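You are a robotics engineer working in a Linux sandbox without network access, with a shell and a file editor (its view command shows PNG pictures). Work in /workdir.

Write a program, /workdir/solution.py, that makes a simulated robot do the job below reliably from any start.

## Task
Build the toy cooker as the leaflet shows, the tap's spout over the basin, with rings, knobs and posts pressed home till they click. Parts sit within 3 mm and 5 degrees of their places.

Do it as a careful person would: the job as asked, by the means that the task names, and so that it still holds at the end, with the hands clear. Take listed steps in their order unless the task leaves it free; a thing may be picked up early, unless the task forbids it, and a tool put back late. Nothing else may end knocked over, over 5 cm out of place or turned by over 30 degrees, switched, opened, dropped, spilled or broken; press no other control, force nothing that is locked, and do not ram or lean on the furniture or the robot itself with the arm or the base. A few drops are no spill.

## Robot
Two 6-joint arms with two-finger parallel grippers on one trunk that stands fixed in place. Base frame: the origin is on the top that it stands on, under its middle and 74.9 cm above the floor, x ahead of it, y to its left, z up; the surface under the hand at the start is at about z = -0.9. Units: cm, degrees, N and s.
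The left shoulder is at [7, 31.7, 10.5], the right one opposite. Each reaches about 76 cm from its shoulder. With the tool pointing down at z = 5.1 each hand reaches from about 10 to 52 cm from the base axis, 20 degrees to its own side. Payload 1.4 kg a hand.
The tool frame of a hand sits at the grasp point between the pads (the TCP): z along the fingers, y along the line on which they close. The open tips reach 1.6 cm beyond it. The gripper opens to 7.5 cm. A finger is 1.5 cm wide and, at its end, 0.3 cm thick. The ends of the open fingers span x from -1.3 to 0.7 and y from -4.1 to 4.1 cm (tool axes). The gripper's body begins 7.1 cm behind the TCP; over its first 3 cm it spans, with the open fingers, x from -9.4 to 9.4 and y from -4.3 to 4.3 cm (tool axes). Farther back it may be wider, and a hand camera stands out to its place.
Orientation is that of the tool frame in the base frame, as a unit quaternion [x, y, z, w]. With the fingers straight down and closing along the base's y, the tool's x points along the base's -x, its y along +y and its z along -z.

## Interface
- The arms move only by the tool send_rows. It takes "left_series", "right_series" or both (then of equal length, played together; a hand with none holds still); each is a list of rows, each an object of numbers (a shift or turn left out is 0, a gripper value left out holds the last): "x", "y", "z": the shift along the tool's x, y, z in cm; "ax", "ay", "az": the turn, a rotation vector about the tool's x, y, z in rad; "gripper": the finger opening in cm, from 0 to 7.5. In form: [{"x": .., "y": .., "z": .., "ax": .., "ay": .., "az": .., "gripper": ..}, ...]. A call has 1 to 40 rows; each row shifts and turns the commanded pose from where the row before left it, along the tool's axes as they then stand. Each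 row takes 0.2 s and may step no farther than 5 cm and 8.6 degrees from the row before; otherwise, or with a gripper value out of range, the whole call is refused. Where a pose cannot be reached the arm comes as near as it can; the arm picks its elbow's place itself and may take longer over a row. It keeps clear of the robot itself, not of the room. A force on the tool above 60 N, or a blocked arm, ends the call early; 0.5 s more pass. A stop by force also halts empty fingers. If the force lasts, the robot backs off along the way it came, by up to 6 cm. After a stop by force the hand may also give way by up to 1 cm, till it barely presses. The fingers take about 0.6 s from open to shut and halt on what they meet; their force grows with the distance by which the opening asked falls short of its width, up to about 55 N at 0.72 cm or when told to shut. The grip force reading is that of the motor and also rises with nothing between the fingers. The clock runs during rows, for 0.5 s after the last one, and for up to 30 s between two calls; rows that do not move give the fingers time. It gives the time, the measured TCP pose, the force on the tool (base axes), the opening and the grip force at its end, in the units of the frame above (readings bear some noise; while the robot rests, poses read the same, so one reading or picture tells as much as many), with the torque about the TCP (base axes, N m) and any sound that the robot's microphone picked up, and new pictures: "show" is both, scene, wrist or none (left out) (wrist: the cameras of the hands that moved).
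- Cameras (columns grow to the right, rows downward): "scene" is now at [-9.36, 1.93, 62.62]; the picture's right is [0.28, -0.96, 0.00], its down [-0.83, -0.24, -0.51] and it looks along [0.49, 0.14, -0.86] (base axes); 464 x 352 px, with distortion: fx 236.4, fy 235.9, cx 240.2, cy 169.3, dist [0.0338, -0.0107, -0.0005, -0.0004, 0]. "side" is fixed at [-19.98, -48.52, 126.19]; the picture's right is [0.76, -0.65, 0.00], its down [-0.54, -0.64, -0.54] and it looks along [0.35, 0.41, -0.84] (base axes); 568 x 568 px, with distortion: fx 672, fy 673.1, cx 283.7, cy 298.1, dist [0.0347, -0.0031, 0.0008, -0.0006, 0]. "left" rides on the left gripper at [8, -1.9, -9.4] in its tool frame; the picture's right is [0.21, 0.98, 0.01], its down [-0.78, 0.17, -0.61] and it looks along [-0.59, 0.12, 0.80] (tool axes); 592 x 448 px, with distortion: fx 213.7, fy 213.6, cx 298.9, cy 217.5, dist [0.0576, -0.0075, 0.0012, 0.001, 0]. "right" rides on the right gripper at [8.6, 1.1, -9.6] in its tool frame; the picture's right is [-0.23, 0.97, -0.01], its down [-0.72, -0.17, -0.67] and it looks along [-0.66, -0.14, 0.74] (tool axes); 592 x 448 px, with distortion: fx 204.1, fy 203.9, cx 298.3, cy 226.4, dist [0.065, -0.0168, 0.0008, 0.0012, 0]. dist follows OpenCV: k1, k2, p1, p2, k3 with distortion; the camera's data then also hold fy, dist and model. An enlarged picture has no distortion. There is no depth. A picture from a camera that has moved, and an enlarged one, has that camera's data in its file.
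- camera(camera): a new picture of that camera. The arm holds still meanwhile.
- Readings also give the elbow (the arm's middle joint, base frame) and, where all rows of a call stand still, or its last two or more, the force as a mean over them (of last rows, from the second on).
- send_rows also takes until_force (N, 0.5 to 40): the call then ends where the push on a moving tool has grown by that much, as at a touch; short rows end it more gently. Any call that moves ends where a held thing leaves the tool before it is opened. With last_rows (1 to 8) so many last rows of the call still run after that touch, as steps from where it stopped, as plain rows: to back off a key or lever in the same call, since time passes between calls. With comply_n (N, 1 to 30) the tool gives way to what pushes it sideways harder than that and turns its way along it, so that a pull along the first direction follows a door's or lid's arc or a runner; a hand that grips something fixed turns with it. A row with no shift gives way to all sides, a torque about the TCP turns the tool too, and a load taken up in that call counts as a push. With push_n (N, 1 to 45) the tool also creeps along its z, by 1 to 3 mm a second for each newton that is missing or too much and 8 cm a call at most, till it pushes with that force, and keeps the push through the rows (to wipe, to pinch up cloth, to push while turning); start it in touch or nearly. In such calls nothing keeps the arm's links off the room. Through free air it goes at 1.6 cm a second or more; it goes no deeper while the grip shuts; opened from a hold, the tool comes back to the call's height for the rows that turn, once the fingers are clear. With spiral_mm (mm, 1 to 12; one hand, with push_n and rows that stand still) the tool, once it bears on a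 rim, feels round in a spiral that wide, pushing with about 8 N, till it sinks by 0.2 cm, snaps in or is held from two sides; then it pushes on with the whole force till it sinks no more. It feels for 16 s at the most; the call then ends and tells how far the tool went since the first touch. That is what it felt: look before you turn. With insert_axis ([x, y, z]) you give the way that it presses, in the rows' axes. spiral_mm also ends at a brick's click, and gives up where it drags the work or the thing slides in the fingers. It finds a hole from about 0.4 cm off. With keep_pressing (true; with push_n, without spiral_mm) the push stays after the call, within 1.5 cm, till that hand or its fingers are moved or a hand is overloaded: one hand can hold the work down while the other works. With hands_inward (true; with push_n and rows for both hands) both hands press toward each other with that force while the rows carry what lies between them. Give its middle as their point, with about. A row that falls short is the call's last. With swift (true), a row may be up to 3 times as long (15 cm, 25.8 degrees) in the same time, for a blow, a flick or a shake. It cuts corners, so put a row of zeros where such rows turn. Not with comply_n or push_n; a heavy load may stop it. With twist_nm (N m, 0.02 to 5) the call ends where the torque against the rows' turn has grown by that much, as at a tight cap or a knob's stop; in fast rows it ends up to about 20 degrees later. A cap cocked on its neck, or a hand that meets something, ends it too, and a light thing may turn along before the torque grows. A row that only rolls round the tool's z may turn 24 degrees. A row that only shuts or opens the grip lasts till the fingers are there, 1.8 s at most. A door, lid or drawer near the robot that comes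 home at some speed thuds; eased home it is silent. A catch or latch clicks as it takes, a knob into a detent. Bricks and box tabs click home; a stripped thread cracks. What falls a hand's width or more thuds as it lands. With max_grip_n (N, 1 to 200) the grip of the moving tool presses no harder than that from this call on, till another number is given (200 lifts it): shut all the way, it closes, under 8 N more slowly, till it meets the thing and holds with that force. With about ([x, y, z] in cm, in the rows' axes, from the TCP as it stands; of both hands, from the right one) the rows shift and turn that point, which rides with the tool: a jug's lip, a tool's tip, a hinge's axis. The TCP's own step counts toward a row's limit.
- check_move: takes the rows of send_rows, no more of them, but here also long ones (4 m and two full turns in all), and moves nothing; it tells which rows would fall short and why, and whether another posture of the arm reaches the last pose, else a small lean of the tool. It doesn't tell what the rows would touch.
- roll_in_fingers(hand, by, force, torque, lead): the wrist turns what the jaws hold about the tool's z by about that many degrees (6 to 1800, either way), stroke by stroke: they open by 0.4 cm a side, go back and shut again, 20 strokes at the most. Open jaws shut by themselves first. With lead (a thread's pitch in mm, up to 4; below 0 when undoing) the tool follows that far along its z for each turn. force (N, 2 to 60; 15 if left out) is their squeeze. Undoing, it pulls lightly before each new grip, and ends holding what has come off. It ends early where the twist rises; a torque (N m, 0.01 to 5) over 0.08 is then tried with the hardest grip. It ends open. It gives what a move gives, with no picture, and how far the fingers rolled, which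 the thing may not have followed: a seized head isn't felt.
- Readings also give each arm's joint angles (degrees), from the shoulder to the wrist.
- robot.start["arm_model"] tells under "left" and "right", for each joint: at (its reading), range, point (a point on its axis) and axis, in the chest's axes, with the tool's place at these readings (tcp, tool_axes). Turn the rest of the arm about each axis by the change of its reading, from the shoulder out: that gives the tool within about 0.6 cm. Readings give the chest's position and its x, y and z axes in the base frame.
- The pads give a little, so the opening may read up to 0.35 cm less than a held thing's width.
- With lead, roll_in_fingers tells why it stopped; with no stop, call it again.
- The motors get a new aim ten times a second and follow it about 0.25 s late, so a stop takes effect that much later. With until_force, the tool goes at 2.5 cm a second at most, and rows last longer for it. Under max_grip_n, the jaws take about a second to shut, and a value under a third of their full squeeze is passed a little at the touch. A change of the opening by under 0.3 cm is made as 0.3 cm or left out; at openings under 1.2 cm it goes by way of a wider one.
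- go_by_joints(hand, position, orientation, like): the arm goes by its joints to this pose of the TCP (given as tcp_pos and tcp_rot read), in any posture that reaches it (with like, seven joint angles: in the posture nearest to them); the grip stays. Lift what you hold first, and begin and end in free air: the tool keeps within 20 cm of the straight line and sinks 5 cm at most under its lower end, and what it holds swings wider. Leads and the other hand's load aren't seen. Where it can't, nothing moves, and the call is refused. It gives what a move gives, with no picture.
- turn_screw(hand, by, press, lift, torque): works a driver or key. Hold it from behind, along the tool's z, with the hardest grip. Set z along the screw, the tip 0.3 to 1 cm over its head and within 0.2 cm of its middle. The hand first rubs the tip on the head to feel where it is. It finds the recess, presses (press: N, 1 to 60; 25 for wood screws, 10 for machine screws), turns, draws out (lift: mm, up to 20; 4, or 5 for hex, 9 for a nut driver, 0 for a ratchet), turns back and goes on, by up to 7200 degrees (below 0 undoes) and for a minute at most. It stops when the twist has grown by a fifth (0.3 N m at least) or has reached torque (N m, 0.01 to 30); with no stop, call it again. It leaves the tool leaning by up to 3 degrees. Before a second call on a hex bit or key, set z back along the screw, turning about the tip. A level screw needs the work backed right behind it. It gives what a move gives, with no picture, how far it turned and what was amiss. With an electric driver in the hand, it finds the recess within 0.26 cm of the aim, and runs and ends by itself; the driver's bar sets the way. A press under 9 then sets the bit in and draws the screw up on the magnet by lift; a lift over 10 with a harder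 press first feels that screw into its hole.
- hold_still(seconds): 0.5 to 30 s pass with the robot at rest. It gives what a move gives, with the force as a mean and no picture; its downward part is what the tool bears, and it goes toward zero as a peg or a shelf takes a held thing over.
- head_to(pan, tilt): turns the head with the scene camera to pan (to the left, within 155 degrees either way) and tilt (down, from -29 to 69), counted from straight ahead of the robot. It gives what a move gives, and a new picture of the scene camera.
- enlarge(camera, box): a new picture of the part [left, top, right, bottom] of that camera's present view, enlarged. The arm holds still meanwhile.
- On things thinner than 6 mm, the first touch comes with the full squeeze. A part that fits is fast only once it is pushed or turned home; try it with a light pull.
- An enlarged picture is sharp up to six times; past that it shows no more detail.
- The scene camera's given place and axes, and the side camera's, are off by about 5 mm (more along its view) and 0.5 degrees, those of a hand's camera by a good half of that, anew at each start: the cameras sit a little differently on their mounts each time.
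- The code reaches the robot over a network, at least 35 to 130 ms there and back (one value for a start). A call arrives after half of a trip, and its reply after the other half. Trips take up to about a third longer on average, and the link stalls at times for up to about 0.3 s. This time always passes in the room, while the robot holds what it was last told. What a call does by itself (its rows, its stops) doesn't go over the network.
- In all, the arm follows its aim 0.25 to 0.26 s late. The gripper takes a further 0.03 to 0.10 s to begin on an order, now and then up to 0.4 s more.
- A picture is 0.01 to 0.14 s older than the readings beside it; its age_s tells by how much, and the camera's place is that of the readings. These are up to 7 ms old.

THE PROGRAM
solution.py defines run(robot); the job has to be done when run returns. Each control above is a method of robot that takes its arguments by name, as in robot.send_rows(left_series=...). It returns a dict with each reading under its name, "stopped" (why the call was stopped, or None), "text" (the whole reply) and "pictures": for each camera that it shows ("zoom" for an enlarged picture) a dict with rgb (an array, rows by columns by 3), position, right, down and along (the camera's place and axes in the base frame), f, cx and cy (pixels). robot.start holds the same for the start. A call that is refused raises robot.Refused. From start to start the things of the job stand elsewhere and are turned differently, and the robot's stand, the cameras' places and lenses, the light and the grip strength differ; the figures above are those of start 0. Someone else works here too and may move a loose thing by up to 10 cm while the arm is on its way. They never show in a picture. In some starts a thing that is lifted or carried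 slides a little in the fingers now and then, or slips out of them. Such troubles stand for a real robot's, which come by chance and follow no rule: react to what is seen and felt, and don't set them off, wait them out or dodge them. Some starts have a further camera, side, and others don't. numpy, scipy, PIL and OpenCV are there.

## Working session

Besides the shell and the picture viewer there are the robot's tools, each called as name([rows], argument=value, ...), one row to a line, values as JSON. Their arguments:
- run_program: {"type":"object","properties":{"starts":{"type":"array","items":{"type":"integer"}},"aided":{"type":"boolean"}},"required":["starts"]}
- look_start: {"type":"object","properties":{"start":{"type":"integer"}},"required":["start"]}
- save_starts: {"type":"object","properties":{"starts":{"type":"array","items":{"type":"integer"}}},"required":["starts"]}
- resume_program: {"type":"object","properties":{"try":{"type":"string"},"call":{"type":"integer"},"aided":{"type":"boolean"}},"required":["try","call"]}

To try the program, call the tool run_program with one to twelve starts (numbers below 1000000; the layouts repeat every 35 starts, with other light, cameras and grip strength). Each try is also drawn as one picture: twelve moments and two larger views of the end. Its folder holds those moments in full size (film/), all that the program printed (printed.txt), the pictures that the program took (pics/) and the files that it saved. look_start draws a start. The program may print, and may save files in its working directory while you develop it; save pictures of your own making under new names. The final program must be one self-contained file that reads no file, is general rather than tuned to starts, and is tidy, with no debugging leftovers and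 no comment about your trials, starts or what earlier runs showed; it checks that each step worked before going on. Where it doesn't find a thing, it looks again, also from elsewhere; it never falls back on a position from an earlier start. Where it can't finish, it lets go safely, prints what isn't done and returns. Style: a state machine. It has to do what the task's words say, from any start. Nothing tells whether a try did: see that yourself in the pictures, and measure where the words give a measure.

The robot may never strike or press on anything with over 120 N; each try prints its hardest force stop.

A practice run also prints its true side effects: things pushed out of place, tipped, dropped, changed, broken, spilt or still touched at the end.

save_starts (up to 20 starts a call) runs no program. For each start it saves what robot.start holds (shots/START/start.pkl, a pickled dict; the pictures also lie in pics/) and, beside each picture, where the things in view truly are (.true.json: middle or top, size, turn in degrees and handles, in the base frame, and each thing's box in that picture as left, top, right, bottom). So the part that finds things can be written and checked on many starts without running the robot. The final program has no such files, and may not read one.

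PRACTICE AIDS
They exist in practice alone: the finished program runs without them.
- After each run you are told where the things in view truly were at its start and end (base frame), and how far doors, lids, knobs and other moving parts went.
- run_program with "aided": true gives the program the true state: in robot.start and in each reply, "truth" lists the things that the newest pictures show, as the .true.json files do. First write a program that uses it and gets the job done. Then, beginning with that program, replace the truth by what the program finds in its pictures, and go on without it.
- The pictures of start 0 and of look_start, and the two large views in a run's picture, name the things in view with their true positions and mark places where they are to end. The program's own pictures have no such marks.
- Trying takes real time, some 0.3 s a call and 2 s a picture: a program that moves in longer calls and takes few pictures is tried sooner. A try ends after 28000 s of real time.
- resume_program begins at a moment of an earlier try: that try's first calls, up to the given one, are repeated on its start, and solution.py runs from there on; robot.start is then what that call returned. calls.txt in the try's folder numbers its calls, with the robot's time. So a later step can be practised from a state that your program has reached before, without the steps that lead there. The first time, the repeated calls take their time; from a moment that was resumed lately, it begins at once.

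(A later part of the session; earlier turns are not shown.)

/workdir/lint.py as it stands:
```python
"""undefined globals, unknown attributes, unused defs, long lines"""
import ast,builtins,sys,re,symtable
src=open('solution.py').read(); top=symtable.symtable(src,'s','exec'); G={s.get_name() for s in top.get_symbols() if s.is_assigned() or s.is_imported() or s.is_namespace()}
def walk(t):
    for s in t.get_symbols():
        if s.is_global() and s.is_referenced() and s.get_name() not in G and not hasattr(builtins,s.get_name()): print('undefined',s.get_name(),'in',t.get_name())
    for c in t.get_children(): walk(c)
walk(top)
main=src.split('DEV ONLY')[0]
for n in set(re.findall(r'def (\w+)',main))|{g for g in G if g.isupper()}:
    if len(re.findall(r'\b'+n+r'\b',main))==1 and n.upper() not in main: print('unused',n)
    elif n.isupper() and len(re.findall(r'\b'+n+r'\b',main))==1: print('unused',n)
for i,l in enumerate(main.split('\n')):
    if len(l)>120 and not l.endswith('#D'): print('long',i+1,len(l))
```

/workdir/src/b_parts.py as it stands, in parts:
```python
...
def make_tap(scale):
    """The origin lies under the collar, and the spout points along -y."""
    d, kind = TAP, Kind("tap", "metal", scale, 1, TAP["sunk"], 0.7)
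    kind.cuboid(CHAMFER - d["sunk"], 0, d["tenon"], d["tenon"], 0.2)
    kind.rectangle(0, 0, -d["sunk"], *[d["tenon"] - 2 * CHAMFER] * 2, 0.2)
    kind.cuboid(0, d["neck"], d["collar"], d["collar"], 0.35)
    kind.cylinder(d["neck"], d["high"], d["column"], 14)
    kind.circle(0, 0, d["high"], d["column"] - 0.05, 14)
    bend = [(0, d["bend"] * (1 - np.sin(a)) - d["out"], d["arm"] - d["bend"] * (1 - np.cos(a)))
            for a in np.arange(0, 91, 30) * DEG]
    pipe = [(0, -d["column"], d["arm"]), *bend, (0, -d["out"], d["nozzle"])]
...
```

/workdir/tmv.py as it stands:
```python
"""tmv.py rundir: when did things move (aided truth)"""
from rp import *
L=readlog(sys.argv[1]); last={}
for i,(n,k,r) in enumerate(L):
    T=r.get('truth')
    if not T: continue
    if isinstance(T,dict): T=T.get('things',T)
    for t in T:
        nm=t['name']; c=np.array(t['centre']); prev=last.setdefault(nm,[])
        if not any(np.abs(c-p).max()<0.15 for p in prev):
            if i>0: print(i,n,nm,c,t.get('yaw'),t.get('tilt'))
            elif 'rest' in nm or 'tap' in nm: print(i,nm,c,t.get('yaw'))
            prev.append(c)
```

```bash
cd /workdir && sed -i 's/Kind("tap", "metal", scale, 1, TAP\["sunk"\], 0.7)/Kind("tap", "metal", scale, 1, TAP["sunk"], 0.7, squeeze=25)/' src/b_parts.py && grep -n 'squeeze=' src/b_parts.py && python3 lint.py; cp -r src src_022 && python3 build.py dev && python3 -c "import solution" && wc -l solution.py && cat dev.py | head -120; df -h /workdir | tail -1
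```

```text
34:    def __init__(self, name, colour, scale, folds=1, entry=0.0, drop=0.0, clicks=False, squeeze=200):
183:    d, kind = BASIN, Kind("basin", "metal", scale, 24, BASIN["sunk"], 0.4, squeeze=20)
219:    d, kind = TAP, Kind("tap", "metal", scale, 1, TAP["sunk"], 0.7, squeeze=25)
unused run
long 11 199
2600 lines
2600 solution.py


# ================================================================ DEV ONLY
import pickle, time, os, sys, traceback
np.set_printoptions(precision=2,suppress=True,linewidth=200)
_LOG=[]; _T0=[0]
def note(*a):
    with open('notes.txt','a') as f: print('[%d %.0f]'%(len(_LOG)-1+_BASE[0],time.process_time()-_T0[0]),*a,file=f)
class Recorder:
    def __init__(s,robot):
        s._r=robot; s.start=robot.start; s.Refused=robot.Refused; _T0[0]=time.process_time(); s._add('start',{},robot.start)
    def _add(s,n,k,r):
        for c,p in r.get('pictures',{}).items(): p['call']=len(_LOG)+_BASE[0]
        e=(n,k,{a:({c:{x:y for x,y in p.items() if x!='rgb'} for c,p in b.items()} if a=='pictures' else b) for a,b in r.items()})
        _LOG.append(e)
        with open('log.pkl','ab') as f: pickle.dump(e,f)
    def __getattr__(s,n):
        def f(**k):
            try: r=getattr(s._r,n)(**k)
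            except s.Refused as e: note('REFUSED',n,str(e)[:300]); raise
            s._add(n,k,r)
            if r.get('stopped'): note('STOPPED',r['stopped'])
            if r.get('heard'): note('HEARD',r['heard'])
            return r
        return f
def true_things():
    out=[]
    for n,k,r in _LOG[::-1]:
        if r.get('truth'): return r['truth']
    return out
def overlay(fit,name,things=None):
    os.makedirs('ov',exist_ok=True)
    for j,p in enumerate(fit.pictures):
        im=p.rgb[:,:,::-1].copy(); k=2 if p.warp.any() else 1.3; im=cv2.resize(im,None,fx=k,fy=k,interpolation=cv2.INTER_CUBIC)
        for pic,t,pts,nr,_ac in fit.sights(things or fit.things,400):
            if pic is p:
                u=p.pixels(carry(t.pose,pts)); d,c=p.seek(u,nr,np.full(len(u),3.0))
                for a,dd,cc in zip(u,d,c): cv2.circle(im,tuple(np.round(((a+.5)*k-.5)*16).astype(int)),14,(0,255,0) if cc>.4 and abs(dd)<1.2 else (255,0,255),-1,cv2.LINE_AA,4)
        cv2.imwrite('ov/%s_%d.jpg'%(name,j),im,[1,88])
_pinit=Picture.__init__
def _pi(s,data,*a): _pinit(s,data,*a); s.call=data.get('call',-1)
Picture.__init__=_pi
def guarded(f):
    def g(robot):
        try: f(robot)
        except Exception: note(traceback.format_exc()); print('CRASH')
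    return g
def change(fit,t):
    a=fit.start[t]@shift(*t.kind.middle); b=t.pose@shift(*t.kind.middle)
    return np.r_[(b-a)[:3,3],untwist(b@inverse(a))[3:]/DEG]
class _P(pickle.Pickler):
    def persistent_id(s,o):
        if isinstance(o,type) and globals().get(o.__name__) is o and o.__module__==Thing.__module__: return ('cls',o.__name__)
        t=type(o).__name__
        if t=='Recorder': return ('robot',)
        if t=='Kind': return ('kind',o.name,float(o.scale))
        if t=='State': return ('state',o.name)
        if t in('Picture','Fit'): return ('none',)
def snapshot(job):
    os.makedirs('st',exist_ok=True); note('==',job.state.name)
    with open('st/%04d_%s.pkl'%(len(_LOG)-1+_BASE[0],job.state.name),'wb') as f:
        c=job.room.clutter; job.room.clutter=None; _P(f).dump(job); job.room.clutter=c
    if globals().get('STOP') and STOP(job): raise SystemExit
def restore(f,robot):
    cache={}
    class U(pickle.Unpickler):
        def persistent_load(s,p):
            if p[0]=='cls': return globals()[p[1]]
            if p[0]=='robot': return robot
            if p[0]=='state': return State[p[1]]
            if p[0]=='kind':
                if p[1]=='leaflet': return make_leaflet(p[2])
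                if p[2] not in cache: cache[p[2]]=make_kinds(p[2])
                return cache[p[2]][p[1]]
    job=U(open(f,'rb')).load(); job.room.set_clutter(job.room.heights); return job
_BASE=[0]
def run(robot):
    robot=Recorder(robot)
    try:
        if globals().get('RESUME'):
            _BASE[0]=int(os.path.basename(RESUME)[:4]); job=restore(RESUME,robot)
            if globals().get('PATCH'): PATCH(job)
        else: job=Job(robot)
        globals()['JOB']=job; job.run()
    except SystemExit: pass
    except Exception: note(traceback.format_exc()); print('CRASH')
/dev/vda        252G  4.5G   77G   6% /
```

run_program(starts=[72,84,80,74,86,52,53,54,55,56,57,58], aided=true)

```text
start 72: the program ran to its end; ended at 1391 s after 942 calls; force stops 0; side effects: none; picture: runs/022_start72/film.png
truly, at the start (base frame, cm): toy cooker block middle [42.2, 6.3, 3.5], turned -76.0 degrees; toy sink basin middle [40.1, -36.0, 1.1], turned 39.0 degrees; toy tap middle [15.0, 36.0, 0.7], turned 99.0 degrees; tiled back board middle [30.0, 33.6, 5.3], turned 74.0 degrees; red toy plank middle [49.8, -22.1, 0.7], turned -86.0 degrees; toy hob ring middle [41.5, -22.6, 0.6], turned 105.0 degrees; toy hob ring middle [24.2, -17.2, 0.6], turned -149.0 degrees; red toy knob middle [12.0, 1.6, 0.9], turned 132.0 degrees; red toy knob middle [30.4, -8.9, 0.9], turned 39.0 degrees; blue toy knob middle [33.8, -26.1, 0.9], turned 50.0 degrees; grooved post middle [28.2, 42.4, 7.1], turned 74.0 degrees; grooved post middle [23.7, 27.2, 7.1], turned 74.0 degrees; parts rest middle [27.9, 34.2, 0.9], turned -106.0 degrees; leaflet middle [62.5, 16.6, 13.7], turned -76.0 degrees; ball of twine middle [56.8, 66.2, 3.4], turned -40.0 degrees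; pencil case middle [80.9, -40.8, 3.1], turned -71.0 degrees
truly, at the end (base frame, cm): toy cooker block middle [34.0, 6.7, 3.5], turned -1.0 degrees; toy sink basin middle [40.5, 6.0, 5.5], turned 98.0 degrees; toy tap middle [40.5, 9.0, 7.5], turned -1.0 degrees; tiled back board middle [34.1, 13.1, 10.8], turned -1.0 degrees; red toy plank middle [34.0, 13.1, 16.5], turned 179.0 degrees; toy hob ring middle [32.1, 7.0, 6.7], turned 120.0 degrees; toy hob ring middle [25.8, 7.1, 6.7], turned -120.0 degrees; red toy knob middle [25.7, 1.2, 6.9], turned 146.0 degrees; red toy knob middle [32.1, 1.1, 6.9], turned 68.0 degrees; blue toy knob middle [40.4, 1.0, 6.9], turned 94.0 degrees; grooved post middle [45.1, 13.0, 10.6], turned -1.0 degrees; grooved post middle [23.1, 13.3, 10.6], turned -1.0 degrees
The cooker is built.

start 84: the program ran to its end; ended at 1089 s after 690 calls; force stops 0; side effects: none; picture: runs/022_start84/film.png
truly, at the start (base frame, cm): toy cooker block middle [29.8, 12.3, 3.6], turned 28.0 degrees; toy sink basin middle [35.8, -30.2, 1.1], turned 127.0 degrees; toy tap middle [15.3, 35.1, 0.7], turned 39.0 degrees; tiled back board middle [37.4, 42.1, 5.5], turned 107.0 degrees; red toy plank middle [44.7, -21.8, 0.7], turned 6.0 degrees; toy hob ring middle [13.5, -10.3, 0.6], turned 129.0 degrees; toy hob ring middle [36.6, -8.2, 0.6], turned -24.0 degrees; red toy knob middle [48.1, -5.3, 0.8], turned 132.0 degrees; red toy knob middle [16.7, -28.7, 0.8], turned 69.0 degrees; blue toy knob middle [19.1, -19.1, 0.8], turned -121.0 degrees; grooved post middle [30.6, 48.5, 7.3], turned -76.0 degrees; grooved post middle [35.4, 32.9, 7.3], turned 107.0 degrees; parts rest middle [35.0, 41.3, 0.9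], turned -73.0 degrees; leaflet middle [64.6, 15.3, 12.9], turned -80.0 degrees; pencil case middle [67.2, -33.4, 3.0], turned -34.0 degrees
truly, at the end (base frame, cm): toy cooker block middle [29.8, 12.3, 3.6], turned 28.0 degrees; toy sink basin middle [35.9, 15.0, 5.6], turned 155.0 degrees; toy tap middle [34.5, 17.7, 7.7], turned 28.0 degrees; tiled back board middle [37.4, 42.1, 5.5], turned 107.0 degrees; red toy plank middle [44.7, -21.8, 0.7], turned 6.0 degrees; toy hob ring middle [28.0, 11.7, 6.9], turned 173.0 degrees; toy hob ring middle [22.2, 8.6, 6.9], turned 20.0 degrees; red toy knob middle [30.9, 6.4, 7.1], turned -169.0 degrees; red toy knob middle [25.1, 3.2, 7.1], turned 82.0 degrees; blue toy knob middle [38.4, 10.5, 7.1], turned -77.0 degrees; grooved post middle [16.7, 12.7, 10.9], turned -153.0 degrees; grooved post middle [36.6, 23.6, 10.9], turned 28.0 degrees
nudge: the tap lay out of reach
nudge: the board lay out of reach
nudge: the board lay out of reach
nudge: the board lay out of reach
nudge: the board lay out of reach
nudge: the board lay out of reach
nudge: the board lay out of reach
nudge: the board lay out of reach
nudge: the board lay out of reach
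Not put in: board, plank

start 80: the program ran to its end; ended at 720 s after 393 calls; force stops 0; side effects: none; picture: runs/022_start80/film.png
truly, at the start (base frame, cm): toy cooker block middle [35.4, 11.5, 3.3], turned -26.0 degrees; toy sink basin middle [38.9, -6.7, 0.6], turned 175.0 degrees; toy tap middle [26.1, 38.2, 0.1], turned 59.0 degrees; tiled back board middle [54.7, 36.6, 5.3], turned -107.0 degrees; red toy plank middle [44.5, -20.3, 0.0], turned -97.0 degrees; toy hob ring middle [30.2, -22.3, 0.0], turned 87.0 degrees; toy hob ring middle [6.4, -13.7, 0.0], turned 98.0 degrees; red toy knob middle [53.5, -15.7, 0.3], turned -34.0 degrees; red toy knob middle [22.0, -25.2, 0.3], turned 179.0 degrees; blue toy knob middle [13.6, -24.6, 0.3], turned 9.0 degrees; grooved post middle [52.6, 46.6, 7.4], turned -107.0 degrees; grooved post middle [47.5, 29.4, 7.4], turned -107.0 degrees; parts rest middle [52.3, 37.4, 0.4], turned -107.0 degrees; pencil case middle [61.2, -49.9, 2.1], turned -113.0 degrees; leaflet middle [65.6, 8.4, 12.0], turned -104.0 degrees
truly, at the end (base frame, cm): toy cooker block middle [35.4, 11.5, 3.3], turned -26.0 degrees; toy sink basin middle [41.7, 7.8, 5.5], turned 45.0 degrees; toy tap middle [30.5, 35.0, 0.1], turned 113.0 degrees; tiled back board middle [54.7, 36.6, 5.3], turned -107.0 degrees; red toy plank middle [44.5, -20.3, 0.0], turned -97.0 degrees; toy hob ring middle [30.2, -22.3, 0.0], turned 87.0 degrees; toy hob ring middle [6.4, -13.7, 0.0], turned 98.0 degrees; red toy knob middle [53.5, -15.7, 0.3], turned -34.0 degrees; red toy knob middle [22.0, -25.2, 0.3], turned 179.0 degrees; blue toy knob middle [13.6, -24.6, 0.3], turned 9.0 degrees; grooved post middle [52.6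, 46.6, 7.4], turned -107.0 degrees; grooved post middle [47.5, 29.4, 7.4], turned -107.0 degrees
nudge: the tap lay out of reach
nudge: the tap lay out of reach
nudge: the tap lay out of reach
nudge: the tap lay out of reach
nudge: the tap lay out of reach
nudge: the tap lay out of reach
nudge: the tap lay out of reach
nudge: the tap lay out of reach
Not put in: tap, ring, ring, red knob, red knob, blue knob, post, post, board, plank

start 74: the program ran to its end; ended at 1492 s after 949 calls; force stops 0; side effects: none; picture: runs/022_start74/film.png
truly, at the start (base frame, cm): toy cooker block middle [30.9, 18.7, 3.6], turned -84.0 degrees; toy sink basin middle [49.9, 4.7, 1.1], turned -120.0 degrees; toy tap middle [51.6, 34.1, 0.6], turned -38.0 degrees; tiled back board middle [35.4, 46.9, 5.6], turned 58.0 degrees; red toy plank middle [53.2, -21.5, 0.6], turned 3.0 degrees; toy hob ring middle [26.9, -12.5, 0.5], turned -28.0 degrees; toy hob ring middle [43.5, -2.7, 0.5], turned 92.0 degrees; red toy knob middle [8.1, -2.5, 0.8], turned 35.0 degrees; red toy knob middle [50.9, 24.0, 0.8], turned 31.0 degrees; blue toy knob middle [25.1, -18.4, 0.8], turned -171.0 degrees; grooved post middle [35.9, 56.6, 7.6], turned 58.0 degrees; grooved post middle [27.0, 42.1, 7.6], turned 58.0 degrees; parts rest middle [33.3, 48.2, 0.9], turned -122.0 degrees; leaflet middle [67.5, 16.6, 12.7], turned -98.0 degrees; pencil case middle [68.6, -38.7, 2.6], turned -95.0 degrees
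truly, at the end (base frame, cm): toy cooker block middle [25.9, 12.0, 3.6], turned -33.0 degrees; toy sink basin middle [31.5, 7.7, 5.8], turned -108.0 degrees; toy tap middle [33.2, 10.3, 7.9], turned -33.0 degrees; tiled back board middle [29.7, 17.7, 11.5], turned -33.0 degrees; red toy plank middle [29.7, 17.8, 17.7], turned 147.0 degrees; toy hob ring middle [18.7, 17.0, 7.1], turned -2.0 degrees; toy hob ring middle [24.4, 13.3, 7.1], turned 14.0 degrees; red toy knob middle [21.0, 8.0, 7.3], turned -63.0 degrees; red toy knob middle [15.2, 11.7, 7.3], turned -17.0 degrees; blue toy knob middle [28.5, 3.1, 7.3], turned -144.0 degrees; grooved post middle [19.8, 24.2, 11.3], turned -33.0 degrees; grooved post middle [39.6, 11.3, 11.3], turned -33.0 degrees
arrange: stopped in row 7 (left hand): the held thing left the tool; the commanded pose is now the measured o
arrange: stopped in row 8 (left hand): the held thing left the tool; the commanded pose is now the measured o
The cooker is built.

start 86: the program ran to its end; ended at 1343 s after 1018 calls; force stops 0; side effects: none; picture: runs/022_start86/film.png
truly, at the start (base frame, cm): toy cooker block middle [30.9, 11.8, 3.6], turned -2.0 degrees; toy sink basin middle [23.2, -15.9, 1.0], turned 134.0 degrees; toy tap middle [58.8, 28.4, 0.6], turned -57.0 degrees; tiled back board middle [41.4, 39.4, 5.5], turned 58.0 degrees; red toy plank middle [32.4, -39.5, 0.5], turned -106.0 degrees; toy hob ring middle [13.8, -8.3, 0.5], turned 37.0 degrees; toy hob ring middle [35.7, -6.4, 0.5], turned 163.0 degrees; red toy knob middle [46.3, -22.7, 0.7], turned -85.0 degrees; red toy knob middle [25.7, -29.5, 0.7], turned -165.0 degrees; blue toy knob middle [32.9, -21.2, 0.7], turned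 -107.0 degrees; grooved post middle [42.1, 49.1, 7.5], turned 58.0 degrees; grooved post middle [32.9, 34.7, 7.5], turned 61.0 degrees; parts rest middle [39.4, 40.7, 0.8], turned -122.0 degrees; leaflet middle [55.0, 0.1, 12.0], turned -107.0 degrees; pencil case middle [57.2, -59.5, 2.8], turned -92.0 degrees
truly, at the end (base frame, cm): toy cooker block middle [30.9, 11.8, 3.6], turned -2.0 degrees; toy sink basin middle [37.9, 11.1, 5.7], turned 177.0 degrees; toy tap middle [38.0, 14.3, 7.9], turned -2.0 degrees; tiled back board middle [31.1, 18.8, 11.5], turned -2.0 degrees; red toy plank middle [31.0, 18.8, 17.6], turned -1.0 degrees; toy hob ring middle [28.9, 12.2, 7.0], turned 81.0 degrees; toy hob ring middle [22.0, 12.4, 7.0], turned -169.0 degrees; red toy knob middle [28.7, 5.9, 7.3], turned -71.0 degrees; red toy knob middle [21.9, 6.0, 7.3], turned -93.0 degrees; blue toy knob middle [37.8, 5.6, 7.3], turned -64.0 degrees; grooved post middle [42.9, 18.5, 11.2], turned -2.0 degrees; grooved post middle [19.2, 19.1, 11.2], turned -2.0 degrees
place: the red knob does not go in
The cooker is built.

start 52: the program ran to its end; ended at 1147 s after 772 calls; force stops 0; side effects: none; picture: runs/022_start52/film.png
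truly, at the start (base frame, cm): toy cooker block middle [29.0, -17.6, 3.3], turned 174.0 degrees; toy sink basin middle [26.1, -77.1, 0.9], turned -69.0 degrees; toy tap middle [37.6, 0.4, 0.5], turned 97.0 degrees; tiled back board middle [26.9, 7.1, 5.1], turned 108.0 degrees; red toy plank middle [46.0, -56.1, 0.5], turned -85.0 degrees; toy hob ring middle [25.8, -50.8, 0.4], turned -11.0 degrees; toy hob ring middle [52.9, -59.1, 0.4], turned -159.0 degrees; red toy knob middle [44.0, -29.7, 0.6], turned 12.0 degrees; red toy knob middle [22.7, -32.9, 0.6], turned -100.0 degrees; blue toy knob middle [12.3, -57.4, 0.6], turned 39.0 degrees; grooved post middle [20.3, 13.3, 6.9], turned 108.0 degrees; grooved post middle [25.3, -1.8, 6.9], turned 108.0 degrees; ball of twine middle [51.4, 29.4, 3.1], turned -92.0 degrees; leaflet middle [60.1, -23.0, 12.3], turned -69.0 degrees; parts rest middle [24.8, 6.4, 0.7], turned -72.0 degrees
truly, at the end (base frame, cm): toy cooker block middle [28.9, -17.6, 3.3], turned 174.0 degrees; toy sink basin middle [22.5, -16.4, 5.3], turned 31.0 degrees; toy tap middle [22.2, -19.3, 7.3], turned 174.0 degrees; tiled back board middle [28.3, -24.0, 10.6], turned -6.0 degrees; red toy plank middle [28.2, -24.0, 16.3], turned -6.0 degrees; toy hob ring middle [37.1, -18.7, 6.5], turned 58.0 degrees; toy hob ring middle [30.8, -18.1, 6.5], turned -105.0 degrees; red toy knob middle [31.4, -12.2, 6.7], turned 96.0 degrees; red toy knob middle [37.7, -12.9, 6.7], turned -1.0 degrees; blue toy knob middle [23.0, -11.4, 6.7], turned -177.0 degrees; grooved post middle [17.3, -22.9, 10.4], turned -5.0 degrees; grooved post middle [39.3, -25.1, 10.4], turned -6.0 degrees
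The cooker is built.

start 53: the program ran to its end; ended at 1542 s after 991 calls; force stops 0; side effects: tc rest is still touched; picture: runs/022_start53/film.png
truly, at the start (base frame, cm): toy cooker block middle [24.4, 29.9, 3.7], turned -93.0 degrees; toy sink basin middle [26.8, -6.4, 1.0], turned 24.0 degrees; toy tap middle [49.9, 46.4, 0.6], turned -27.0 degrees; tiled back board middle [29.2, 59.1, 5.8], turned 66.0 degrees; red toy plank middle [39.9, -3.9, 0.5], turned -98.0 degrees; toy hob ring middle [16.2, -4.9, 0.4], turned 112.0 degrees; toy hob ring middle [46.9, 33.8, 0.4], turned -145.0 degrees; red toy knob middle [14.0, -18.4, 0.7], turned 60.0 degrees; red toy knob middle [27.4, 9.5, 0.7], turned 85.0 degrees; blue toy knob middle [17.6, 4.1, 0.7], turned -128.0 degrees; grooved post middle [28.5, 69.3, 7.9], turned 65.0 degrees; grooved post middle [21.0, 52.9, 7.9], turned 66.0 degrees; pencil case middle [63.7, -26.9, 2.7], turned -82.0 degrees; leaflet middle [67.7, 26.1, 13.7], turned -95.0 degrees; parts rest middle [26.8, 60.2, 0.8], turned -114.0 degrees
truly, at the end (base frame, cm): toy cooker block middle [24.4, 21.9, 3.7], turned -93.0 degrees; toy sink basin middle [23.4, 14.6, 6.0], turned 36.0 degrees; toy tap middle [26.8, 14.4, 8.2], turned -93.0 degrees; tiled back board middle [-6.5, 50.7, 5.3], turned 162.0 degrees; red toy plank middle [39.9, -3.9, 0.5], turned -98.0 degrees; toy hob ring middle [25.2, 31.2, 7.3], turned -177.0 degrees; toy hob ring middle [24.9, 24.0, 7.3], turned 167.0 degrees; red toy knob middle [18.2, 24.4, 7.6], turned -168.0 degrees; red toy knob middle [18.6, 31.6, 7.6], turned -174.0 degrees; blue toy knob middle [17.7, 14.9, 7.6], turned -147.0 degrees; grooved post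 middle [-17.3, 49.4, 5.8], turned 162.0 degrees; grooved post middle [-0.4, 44.0, 8.6], turned 162.0 degrees
choose: the post is not to be found
choose: the post is not to be found
choose: the post is not to be found
choose: the post is not to be found
choose: the post is not to be found
choose: the post is not to be found
choose: the post is not to be found
choose: the post is not to be found
Not put in: post, post, board, plank

start 54: the program ran to its end; ended at 1578 s after 1015 calls; force stops 0; side effects: none; picture: runs/022_start54/film.png
truly, at the start (base frame, cm): toy cooker block middle [25.4, 26.0, 3.3], turned -80.0 degrees; toy sink basin middle [28.4, -4.9, 0.8], turned 161.0 degrees; toy tap middle [42.1, 46.6, 0.4], turned -59.0 degrees; tiled back board middle [22.8, 54.3, 5.2], turned -92.0 degrees; red toy plank middle [42.4, -9.8, 0.3], turned -52.0 degrees; toy hob ring middle [56.6, -3.2, 0.3], turned 107.0 degrees; toy hob ring middle [19.8, 4.3, 0.3], turned 84.0 degrees; red toy knob middle [6.1, 7.1, 0.5], turned 104.0 degrees; red toy knob middle [24.3, -22.9, 0.5], turned 45.0 degrees; blue toy knob middle [18.9, -6.7, 0.5], turned 137.0 degrees; grooved post middle [18.6, 62.8, 7.1], turned 88.0 degrees; grooved post middle [18.0, 46.1, 7.1], turned 88.0 degrees; leaflet middle [61.2, 29.3, 13.5], turned -87.0 degrees; parts rest middle [20.5, 54.4, 0.6], turned -92.0 degrees; pencil case middle [71.5, -22.6, 2.5], turned -55.0 degrees
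truly, at the end (base frame, cm): toy cooker block middle [33.5, 21.9, 3.3], turned -18.0 degrees; toy sink basin middle [39.9, 19.2, 5.4], turned -157.0 degrees; toy tap middle [40.9, 22.2, 7.5], turned -18.0 degrees; tiled back board middle [35.7, 28.3, 11.0], turned 162.0 degrees; red toy plank middle [35.7, 28.4, 17.0], turned -19.0 degrees; toy hob ring middle [31.8, 22.8, 6.7], turned 119.0 degrees; toy hob ring middle [25.4, 24.9, 6.7], turned 125.0 degrees; red toy knob middle [29.8, 16.9, 6.9], turned -140.0 degrees; red toy knob middle [23.5, 19.0, 6.9], turned 131.0 degrees; blue toy knob middle [38.2, 14.2, 6.9], turned 133.0 degrees; grooved post middle [24.7, 32.0, 10.8], turned -18.0 degrees; grooved post middle [46.7, 24.7, 10.8], turned -18.0 degrees
take: the tap is not where it was
take: the tap is not where it was
take: the tap is not where it was
take: the tap is not where it was
take: the tap is not where it was
take: the tap is not where it was
The cooker is built.

start 55: the program ran to its end; ended at 1456 s after 926 calls; force stops 0; side effects: none; picture: runs/022_start55/film.png
truly, at the start (base frame, cm): toy cooker block middle [23.5, -23.2, 3.5], turned 112.0 degrees; toy sink basin middle [48.0, -9.0, 0.9], turned 7.0 degrees; toy tap middle [38.4, -7.6, 0.5], turned -163.0 degrees; tiled back board middle [26.6, 10.5, 5.5], turned 59.0 degrees; red toy plank middle [49.6, -32.2, 0.4], turned -88.0 degrees; toy hob ring middle [20.3, -51.4, 0.4], turned -133.0 degrees; toy hob ring middle [38.9, -53.1, 0.4], turned -42.0 degrees; red toy knob middle [38.6, -41.9, 0.6], turned 103.0 degrees; red toy knob middle [21.9, -43.2, 0.6], turned -60.0 degrees; blue toy knob middle [13.1, -55.3, 0.6], turned 74.0 degrees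; grooved post middle [27.1, 20.3, 7.4], turned 59.0 degrees; grooved post middle [18.2, 5.5, 7.4], turned 59.0 degrees; parts rest middle [24.5, 11.8, 0.7], turned -121.0 degrees; leaflet middle [63.1, -9.5, 12.3], turned -78.0 degrees; ball of twine middle [64.4, 36.5, 3.0], turned -95.0 degrees
truly, at the end (base frame, cm): toy cooker block middle [31.3, -15.3, 3.5], turned 66.0 degrees; toy sink basin middle [34.8, -9.1, 5.7], turned -107.0 degrees; toy tap middle [31.8, -7.8, 7.8], turned 66.0 degrees; tiled back board middle [24.9, -12.5, 11.4], turned 66.0 degrees; red toy plank middle [25.0, -12.4, 17.6], turned 66.0 degrees; toy hob ring middle [30.2, -17.0, 6.9], turned -37.0 degrees; toy hob ring middle [27.5, -23.3, 6.9], turned 9.0 degrees; red toy knob middle [36.1, -19.6, 7.2], turned 124.0 degrees; red toy knob middle [33.3, -25.8, 7.2], turned -9.0 degrees; blue toy knob middle [39.7, -11.3, 7.2], turned 155.0 degrees; grooved post middle [29.8, -1.5, 11.2], turned 65.0 degrees; grooved post middle [20.1, -23.3, 11.2], turned 68.0 degrees
take: the tap is not where it was
The cooker is built.

start 56: the program ran to its end; ended at 680 s after 404 calls; force stops 0; side effects: none; picture: runs/022_start56/film.png
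truly, at the start (base frame, cm): toy cooker block middle [27.8, 6.9, 3.2], turned 10.0 degrees; toy sink basin middle [15.8, -20.9, 0.8], turned -52.0 degrees; toy tap middle [27.7, 60.0, 0.3], turned -8.0 degrees; tiled back board middle [30.6, 43.0, 5.0], turned -89.0 degrees; red toy plank middle [44.9, -14.5, 0.3], turned -80.0 degrees; toy hob ring middle [23.0, -33.3, 0.2], turned 158.0 degrees; toy hob ring middle [11.5, -9.4, 0.2], turned 171.0 degrees; red toy knob middle [52.1, -11.0, 0.5], turned -47.0 degrees; red toy knob middle [30.4, -6.2, 0.5], turned 154.0 degrees; blue toy knob middle [39.6, -25.9, 0.5], turned 167.0 degrees; grooved post middle [26.1, 50.9, 6.8], turned -89.0 degrees; grooved post middle [26.4, 35.0, 6.8], turned -89.0 degrees; leaflet middle [56.4, 27.2, 12.0], turned -70.0 degrees; parts rest middle [28.3, 43.0, 0.6], turned -89.0 degrees; pencil case middle [71.2, -35.5, 2.4], turned -94.0 degrees
truly, at the end (base frame, cm): toy cooker block middle [27.8, 6.9, 3.2], turned 10.0 degrees; toy sink basin middle [34.3, 7.6, 5.2], turned -117.0 degrees; toy tap middle [32.3, 11.6, 7.1], turned -79.0 degrees; tiled back board middle [30.6, 43.0, 5.0], turned -89.0 degrees; red toy plank middle [44.9, -14.5, 0.3], turned -80.0 degrees; toy hob ring middle [23.0, -33.3, 0.2], turned 158.0 degrees; toy hob ring middle [11.5, -9.4, 0.2], turned 171.0 degrees; red toy knob middle [52.1, -11.0, 0.5], turned -47.0 degrees; red toy knob middle [30.4, -6.2, 0.5], turned 154.0 degrees; blue toy knob middle [39.6, -25.9, 0.5], turned 167.0 degrees; grooved post middle [26.1, 50.9, 6.8], turned -89.0 degrees; grooved post middle [26.4, 35.0, 6.8], turned -89.0 degrees
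take: the tap is not where it was
take: the tap is not where it was
take: the tap is not where it was
choose: the tap is not to be found
nudge: the tap lay out of reach
nudge: the tap lay out of reach
nudge: the tap lay out of reach
nudge: the tap lay out of reach
Not put in: tap, ring, ring, red knob, red knob, blue knob, post, post, board, plank

start 57: the program ran to its end; ended at 2266 s after 1809 calls; force stops 0; side effects: none; picture: runs/022_start57/film.png
truly, at the start (base frame, cm): toy cooker block middle [23.5, 4.6, 3.0], turned -78.0 degrees; toy sink basin middle [54.7, -22.4, 0.4], turned -128.0 degrees; toy tap middle [41.6, 16.9, -0.1], turned -157.0 degrees; tiled back board middle [43.5, 37.7, 5.0], turned 92.0 degrees; red toy plank middle [45.6, -17.2, -0.1], turned -79.0 degrees; toy hob ring middle [16.1, -26.3, -0.2], turned -11.0 degrees; toy hob ring middle [41.9, 5.7, -0.2], turned -89.0 degrees; red toy knob middle [38.7, -30.7, 0.1], turned 68.0 degrees; red toy knob middle [3.1, -8.8, 0.1], turned -13.0 degrees; blue toy knob middle [27.5, -29.7, 0.1], turned 68.0 degrees; grooved post middle [38.4, 46.2, 7.0], turned 92.0 degrees; grooved post middle [39.2, 28.7, 7.0], turned 92.0 degrees; parts rest middle [41.0, 37.6, 0.2], turned -88.0 degrees; leaflet middle [62.0, 7.1, 12.3], turned -81.0 degrees; pencil case middle [63.7, -50.0, 2.1], turned -144.0 degrees; ball of twine middle [57.7, 63.4, 2.5], turned -16.0 degrees
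truly, at the end (base frame, cm): toy cooker block middle [23.7, 4.6, 3.0], turned -78.0 degrees; toy sink basin middle [23.3, -2.8, 7.4], turned -101.0 degrees; toy tap middle [25.3, -2.1, 7.0], turned -56.0 degrees; tiled back board middle [43.5, 37.7, 5.0], turned 92.0 degrees; red toy plank middle [45.6, -17.2, -0.1], turned -79.0 degrees; toy hob ring middle [16.1, -26.3, -0.2], turned -11.0 degrees; toy hob ring middle [41.9, 5.7, -0.2], turned -89.0 degrees; red toy knob middle [38.7, -30.7, 0.1], turned 68.0 degrees; red toy knob middle [3.1, -8.8, 0.1], turned -13.0 degrees; blue toy knob middle [27.5, -29.7, 0.1], turned 68.0 degrees; grooved post middle [38.4, 46.2, 7.0], turned 92.0 degrees; grooved post middle [39.2, 28.7, 7.0], turned 92.0 degrees
check: the basin does not sit right
place: the basin does not go in
place: the block is not where it was
place: the basin does not go in
place: the basin does not go in
place: the basin does not go in
place: the basin does not go in
place: the basin does not go in
Not put in: basin, ring, ring, red knob, red knob, blue knob, post, post, board, plank

start 58: the program ran to its end; ended at 1282 s after 910 calls; force stops 0; side effects: none; picture: runs/022_start58/film.png
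truly, at the start (base frame, cm): toy cooker block middle [38.3, 10.6, 3.5], turned -146.0 degrees; toy sink basin middle [32.8, -14.8, 1.2], turned -89.0 degrees; toy tap middle [34.1, 34.6, 0.8], turned 94.0 degrees; tiled back board middle [54.3, 40.3, 5.4], turned 83.0 degrees; red toy plank middle [42.4, -28.4, 0.7], turned 79.0 degrees; toy hob ring middle [6.8, -11.5, 0.7], turned -27.0 degrees; toy hob ring middle [16.3, -20.2, 0.7], turned 128.0 degrees; red toy knob middle [22.1, -7.0, 0.9], turned -34.0 degrees; red toy knob middle [33.4, -34.3, 0.9], turned -41.0 degrees; blue toy knob middle [41.8, -12.3, 0.9], turned 132.0 degrees; grooved post middle [51.0, 48.7, 7.2], turned 83.0 degrees; grooved post middle [49.1, 32.9, 7.2], turned 82.0 degrees; parts rest middle [52.1, 40.6, 1.0], turned -97.0 degrees; pencil case middle [56.9, -54.7, 2.8], turned -65.0 degrees; leaflet middle [64.8, -3.3, 12.7], turned -96.0 degrees
truly, at the end (base frame, cm): toy cooker block middle [29.8, 6.9, 3.5], turned -174.0 degrees; toy sink basin middle [23.2, 6.7, 5.5], turned -53.0 degrees; toy tap middle [23.6, 3.8, 7.5], turned -174.0 degrees; tiled back board middle [30.5, 0.5, 10.9], turned 6.0 degrees; red toy plank middle [30.4, 0.5, 16.5], turned 6.0 degrees; toy hob ring middle [38.0, 7.4, 6.7], turned -35.0 degrees; toy hob ring middle [31.7, 6.8, 6.7], turned 179.0 degrees; red toy knob middle [37.4, 13.3, 6.9], turned -29.0 degrees; red toy knob middle [31.1, 12.6, 6.9], turned 40.0 degrees; blue toy knob middle [22.8, 11.8, 6.9], turned 139.0 degrees; grooved post middle [41.4, 1.6, 10.6], turned 6.0 degrees; grooved post middle [19.6, -0.6, 10.6], turned 6.0 degrees
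The cooker is built.
```

```bash
cd /workdir && python3 tmv.py runs/022_start53 | tail -30; cat nt; cat pa.py
```

```text
694 send_rows blue toy knob [17.6 14.8  9.3] -147.0 1
696 send_rows blue toy knob [17.8 15.   9. ] -146.0 0
697 send_rows blue toy knob [17.5 15.   8.7] -147.0 0
698 send_rows blue toy knob [17.7 14.8  8.6] -147.0 1
699 send_rows blue toy knob [17.6 14.9  8.3] -147.0 1
700 send_rows blue toy knob [17.7 14.9  7.7] -147.0 0
733 enlarge grooved post [-16.2  49.9   6.1] 160.0 16
734 enlarge tiled back board [-5.5 51.   5.5] 161.0 12
742 send_rows grooved post [ 0.4 44.   8.7] 160.0 17
747 enlarge grooved post [-16.4  50.    6.1] 160.0 17
754 send_rows parts rest [-5.2 48.8  0.6] -19.0 9
765 enlarge grooved post [-16.4  49.8   6.1] 161.0 16
772 send_rows tiled back board [-5.7 50.9  5.5] 161.0 12
779 send_rows grooved post [-16.6  49.8   6. ] 161.0 17
788 send_rows grooved post [ 0.2 44.   8.7] 161.0 17
790 send_rows parts rest [-5.4 48.7  0.5] -19.0 9
801 enlarge tiled back board [-5.9 50.8  5.5] 161.0 12
808 send_rows grooved post [-16.8  49.7   6. ] 161.0 17
825 head_to grooved post [ 0.  44.   8.7] 161.0 17
828 send_rows parts rest [-5.6 48.7  0.5] -18.0 9
834 send_rows tiled back board [-6.1 50.8  5.4] 162.0 12
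836 enlarge grooved post [-16.8  49.5   5.9] 161.0 17
840 send_rows grooved post [-17.   49.5   5.9] 161.0 17
840 send_rows parts rest [-5.8 48.6  0.5] -18.0 9
856 send_rows grooved post [-0.2 44.   8.6] 161.0 18
860 enlarge tiled back board [-6.3 50.7  5.4] 162.0 12
867 send_rows grooved post [-17.2  49.5   5.9] 162.0 18
883 send_rows grooved post [-0.4 43.9  8.6] 162.0 18
894 send_rows tiled back board [-6.5 50.7  5.3] 162.0 12
894 send_rows parts rest [-6.  48.6  0.4] -18.0 9
#!/bin/bash
# nt run [from to] : condensed notes
f=/workdir/runs/$1/notes.txt
if [ -n "$2" ]; then awk -v a=$2 -v b=$3 '{n=substr($1,2)+0} n>=a&&n<=b' $f | grep -v '== ' | sed 's/  */ /g; s/\[ /[/g' | cut -c1-150
else grep -v '  enter\|  lower\|  push\|sight\|== \|at grasp\|width\|locate\|measure q\|  look\|HEARD\|SIZED\|left \[\|right \[' $f | sed 's/  */ /g; s/\[ /[/g; s/\[0. 0. 1.\]//' | cut -c1-150; fi
"""pa.py: helpers to get pictures + job state at a call of a run"""
from rp import *
class Run:
    def __init__(s,d):
        s.d=os.path.abspath(d if d.startswith('/') else '/workdir/runs/'+d); s.L=readlog(s.d)
        if 'restore' not in G: load()
        s.casts={}
        s.snaps=sorted(glob.glob(s.d+'/st/*.pkl'),key=lambda f:(os.path.basename(f)[:4],os.path.getmtime(f))); s.base=int(os.path.basename(s.snaps[0])[:4])
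    def job(s,call):
        f=[x for x in s.snaps if int(os.path.basename(x)[:4])<=call][-1]; job=G['restore'](f,None)
        for i in range(int(os.path.basename(f)[:4])+1,call+1):
            n,k,r=s.L[i-s.base]
            for a in job.room.arms:
                if a.side+'_series' in k: a.read(r)
            if n=='head_to': job.head.given=given_pose(r['pictures']['scene'])
        for cam in job.room.arms+[job.head]:
            if not hasattr(cam,'casts'): cam.casts=s.casts.setdefault(cam.name,[])
        return job
    def pic(s,call,job=None):
        job=job or s.job(call); n,k,r=s.L[call-s.base]; name=k.get('camera','scene')
        cam=job.head if name=='scene' else [a for a in job.room.arms if a.side==name][0]
        return cam.develop(list(withrgb(r)['pictures'].values())[0])
    def truth(s,call):
        for i in range(call-s.base,-1,-1):
            if s.L[i][2].get('truth'): return s.L[i][2]['truth']
```

```bash
cd /workdir && python3 tmv.py runs/022_start53 | grep -i "rest\|post\|board" | head -20; ./nt 022_start53 | head -70
```

```text
0 parts rest [26.8 60.2  0.8] -114.0
100 send_rows tiled back board [31.4 58.   5.8] 56.0 6
100 send_rows grooved post [32.  68.3  7.9] 56.0 2
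100 send_rows grooved post [22.  53.5  7.9] 56.0 0
100 send_rows parts rest [28.9 59.7  0.8] -124.0 0
102 enlarge grooved post [31.8 68.5  7.9] 56.0 1
106 send_rows tiled back board [11.  57.3  5.8] 97.0 0
106 send_rows grooved post [ 4.2 64.5  8. ] 98.0 12
106 send_rows grooved post [ 7.4 47.8  7.9] 97.0 1
106 send_rows parts rest [ 8.5 57.   0.8] -83.0 0
112 send_rows grooved post [ 4.1 65.5  7.9] 97.0 8
118 send_rows tiled back board [-2.7 51.7  5.8] 155.0 7
118 send_rows grooved post [-12.9  51.5   7.9] 155.0 1
118 send_rows grooved post [ 3.5 44.   7.9] 155.0 0
118 send_rows parts rest [-3.6 49.9  0.8] -25.0 0
119 camera grooved post [-12.7  51.9   7.9] 155.0 2
124 send_rows tiled back board [-3.9 52.   5.7] 155.0 12
124 send_rows grooved post [-14.8  52.    6.4] 154.0 17
124 send_rows grooved post [ 1.4 44.5  8.8] 154.0 17
139 enlarge grooved post [-14.8  51.8   6.4] 155.0 16
[72 20] chi [0. 0. 0. 0. 1. 1. 0. 1. 1. 1. 0. 0. 0. 1. 1. 1. 1. 1. 1. 0. 0. 1. 0. 1.] L 28.60723676750429 -0.27224152955317465
[78 22] FOUND plank [39.83 -3.88] 0.63 
[87 25] FOUND ring [16.22 -4.93] 0.75 
[88 25] FOUND ring [46.99 33.79] 0.71 
[89 26] FOUND red knob [27.46 9.47] 0.67 
[90 27] FOUND red knob [13.98 -18.41] 0.63 
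[91 28] FOUND blue knob [17.64 4.07] 0.54 
[92 28] FOUND basin [26.79 -6.47] 0.82 
[93 32] FOUND tap [49.96 46.5 ] 0.65 [-1. 0. -0.05]
[175 80] STAND [0. -8.] -0 6.059971667881016 0 ['red knob', 'blue knob']
[199 83] confirm ring 0.76
[200 83] confirm red knob 0.61
[201 83] confirm red knob 0.64
[202 83] confirm blue knob 0.50
[211 86] STAND [0. -8.] -0 3.0599716678810163 0 ['blue knob']
[239 90] confirm ring 0.77
[240 90] confirm red knob 0.62
[241 90] confirm red knob 0.63
[242 90] confirm blue knob 0.55
[250 93] STAND [0. -8.] -0 0.05997166788101643 0 []
[266 94] haul [-0. 0.42 0.41 -0.24 0.38 -0.63] 1.6 4.62 [-1.5 5.6 -10.5]
[267 94] haul [0.14 0.25 0.4 -0.49 0.32 -0.3 ] 2.4 4.62 [0.2 4.9 -11.1]
[268 94] haul [-0.1 0.21 0.36 -0.74 0.6 -0.65] 3.1 4.62 [-3.1 8.3 -15.2]
[269 94] haul [0.14 0.03 0.33 -0.63 0.33 0.26] 3.5 4.62 [-3.3 5.5 -15.3]
[270 94] haul [0.04 0.05 0.31 -0.63 0.07 0.02] 3.8 4.62 [-0.9 5.6 -15.7]
[271 94] haul [0. -0.03 0.22 -0.44 0.04 0.02] 4.2 4.58 [-0.9 4.1 -14.8]
[272 94] haul [0.05 -0.05 0.15 -0.21 0.04 0.12] 4.5 4.58 [0.2 3. -15.7]
[273 94] haul [0.03 -0.1 0.1 -0.1 0.03 0.12] 4.7 4.58 [-0.1 2. -15.7]
[277 94] drag [0.01 0.04 0.44] [-0.01 -0.1 0.05 -0.64 -0.16 0.23] 4.58 [-1.9 1.1 -1.9]
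[286 95] confirm ring 0.77
[287 95] confirm red knob 0.61
[288 95] confirm red knob 0.64
[289 95] confirm blue knob 0.59
[297 101] CHOSE basin 1.0 left 1 home tilt 8
[344 104] SEATED basin 0.04 -0.03 0.4 False
[349 104] confirm ring 0.75
[350 105] confirm red knob 0.58
[351 105] confirm red knob 0.64
[352 105] confirm blue knob 0.55
[362 108] review basin 0.66 0.00
[362 109] CHOSE tap 3.7 left 52 home tilt 48
[410 112] SEATED tap 0.08 -0.06 0.5 False
[418 112] confirm ring 0.76
[419 112] confirm red knob 0.60
[420 113] confirm red knob 0.64
[421 113] confirm blue knob 0.52
[431 116] review tap 0.50 0.00
[431 116] review basin 0.63 0.66
[431 116] CHOSE ring 2.2 left 0 home tilt 0
[471 118] SEATED ring 0.05 -0.01 0.3 True
[476 119] confirm red knob 0.60
[477 119] confirm red knob 0.64
[478 119] confirm blue knob 0.59
[490 123] review tap 0.54 0.50
[490 123] review basin 0.60 0.66
[490 123] CHOSE ring 2.2 left 0 home tilt 0
[533 125] SEATED ring 0.01 0.01 0.3 True
[538 125] confirm red knob 0.63
[539 125] confirm red knob 0.65
[540 126] confirm blue knob 0.61
[551 129] review tap 0.60 0.54
[551 129] review basin 0.61 0.66
[551 129] CHOSE red knob 2.1 left 1 home tilt 8
[592 132] SEATED red knob 0.03 -0.02 1.1 True
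[597 132] confirm blue knob 0.57
[606 136] review tap 0.55 0.60
[606 136] review basin 0.61 0.66
[606 136] CHOSE red knob 3.0 left 3 home tilt 24
[650 138] SEATED red knob 0.02 0.04 0.5 True
[655 138] confirm blue knob 0.58
```

```bash
cd /workdir && grep -v sight runs/022_start53/notes.txt | head -45 | cut -c1-150; ls runs/022_start53/pics | head -20; ./mm 3 600 runs/022_start53/pics/000_scene.png runs/022_start53/film/*00*.png 2>/dev/null; ls runs/022_start53/film
```

```text
[0 0] == PARK
[8 0] == ORIENT
[12 1] SIZED block 0.77 [(array([24.06, 29.4 ]), np.float64(1.058))]
[13 1] SIZED leaflet 0.62 [(array([67.15, 24.49]), np.float64(1.026))]
[15 2]   look rest [13.93 93.44] 0.01
[17 3]   look rest [-6.66 12.68] 0.00
[19 3]   look rest [ -9.83 -17.41] 0.00
[21 3]   look rest [-8.24 -1.57] 0.00
[21 4] == CALIBRATE
[72 20] left [-0.24  0.27 -0.66  0.53  1.02 -0.77] [ 0.26  0.02 -0.47] [ 0.13 -0.06 -0.1   0.12 -0.79  0.  ] [0.14 0.   0.   0.   0.02 0.04]
[72 20] right [ 0.53 -0.28 -0.21 -0.41 -1.35  2.4 ] [-0.15 -0.3  -0.17] [-0.12  0.03 -0.01  0.15 -0.3   0.  ] [0.12 0.   0.   0.   0.02 0.04]
[72 20] chi [0. 0. 0. 0. 1. 1. 0. 1. 1. 1. 0. 0. 0. 1. 1. 1. 1. 1. 1. 0. 0. 1. 0. 1.] L 28.60723676750429 -0.27224152955317465
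[72 20] == SURVEY
[77 21] SIZED leaflet 0.64 [(array([67.84, 25.41]), np.float64(1.037))]
[78 22]   look plank [39.12 -3.53] 0.63
[78 22] FOUND plank [39.83 -3.88] 0.63 [0. 0. 1.]
[80 23]   look rest [ -9.78 -20.52] 0.00
[82 23]   look rest [18.74 93.58] 0.01
[83 24]   look rest [12.4  93.58] 0.01
[85 25]   look rest [-5.03 20.68] 0.00
[87 25]   look ring [16.41 -5.51] 0.75
[87 25] FOUND ring [16.22 -4.93] 0.75 [0. 0. 1.]
[88 25]   look ring [47.27 33.58] 0.71
[88 25] FOUND ring [46.99 33.79] 0.71 [0. 0. 1.]
[89 26]   look red knob [26.78  9.22] 0.67
[89 26] FOUND red knob [27.46  9.47] 0.67 [0. 0. 1.]
[90 27]   look red knob [ 12.82 -17.76] 0.63
[90 27] FOUND red knob [ 13.98 -18.41] 0.63 [0. 0. 1.]
[91 28]   look blue knob [16.54  3.64] 0.54
[91 28] FOUND blue knob [17.64  4.07] 0.54 [0. 0. 1.]
[92 28]   look basin [26.95 -6.39] 0.82
[92 28] FOUND basin [26.79 -6.47] 0.82 [0. 0. 1.]
[93 32]   look tap [49.93 46.45] 0.65
[93 32] FOUND tap [49.96 46.5 ] 0.65 [-1.    0.   -0.05]
[93 32] == EXPLORE
[96 34]   look rest [10.82 90.41] 0.00
[97 34]   look rest [ 6.06 90.41] 0.00
[98 35]   look rest [15.57 93.58] 0.02
[99 36]   look rest [ 2.9  90.41] 0.00
[102 37]   look rest [13.99 88.82] 0.05
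[103 38]   look rest [20.33 88.82] 0.02
[104 39]   look rest [17.16 84.07] 0.02
[105 40]   look rest [23.5  84.07] 0.02
[108 41]   look rest [18.74 93.58] 0.03
[109 42]   look rest [12.4  93.58] 0.02
000_left.json
000_left.png
000_right.json
000_right.png
000_scene.json
000_scene.png
000_side.json
000_side.png
013_scene.json
013_scene.png
014_scene.json
014_scene.png
015_scene.json
015_scene.png
016_zoom.json
016_zoom.png
017_zoom.json
017_zoom.png
018_scene.json
018_scene.png
00_0s.png
01_834s.png
02_1007s.png
03_1268s.png
04_1464s.png
05_1478s.png
06_1493s.png
07_1502s.png
08_1516s.png
09_1531s.png
10_1537s.png
11_1542s.png
```

```bash
cd /workdir && ./mm 2 700 runs/022_start53/pics/013_scene.png runs/022_start53/pics/015_scene.png runs/022_start53/film/00_0s.png
```

```text
(no output)
```

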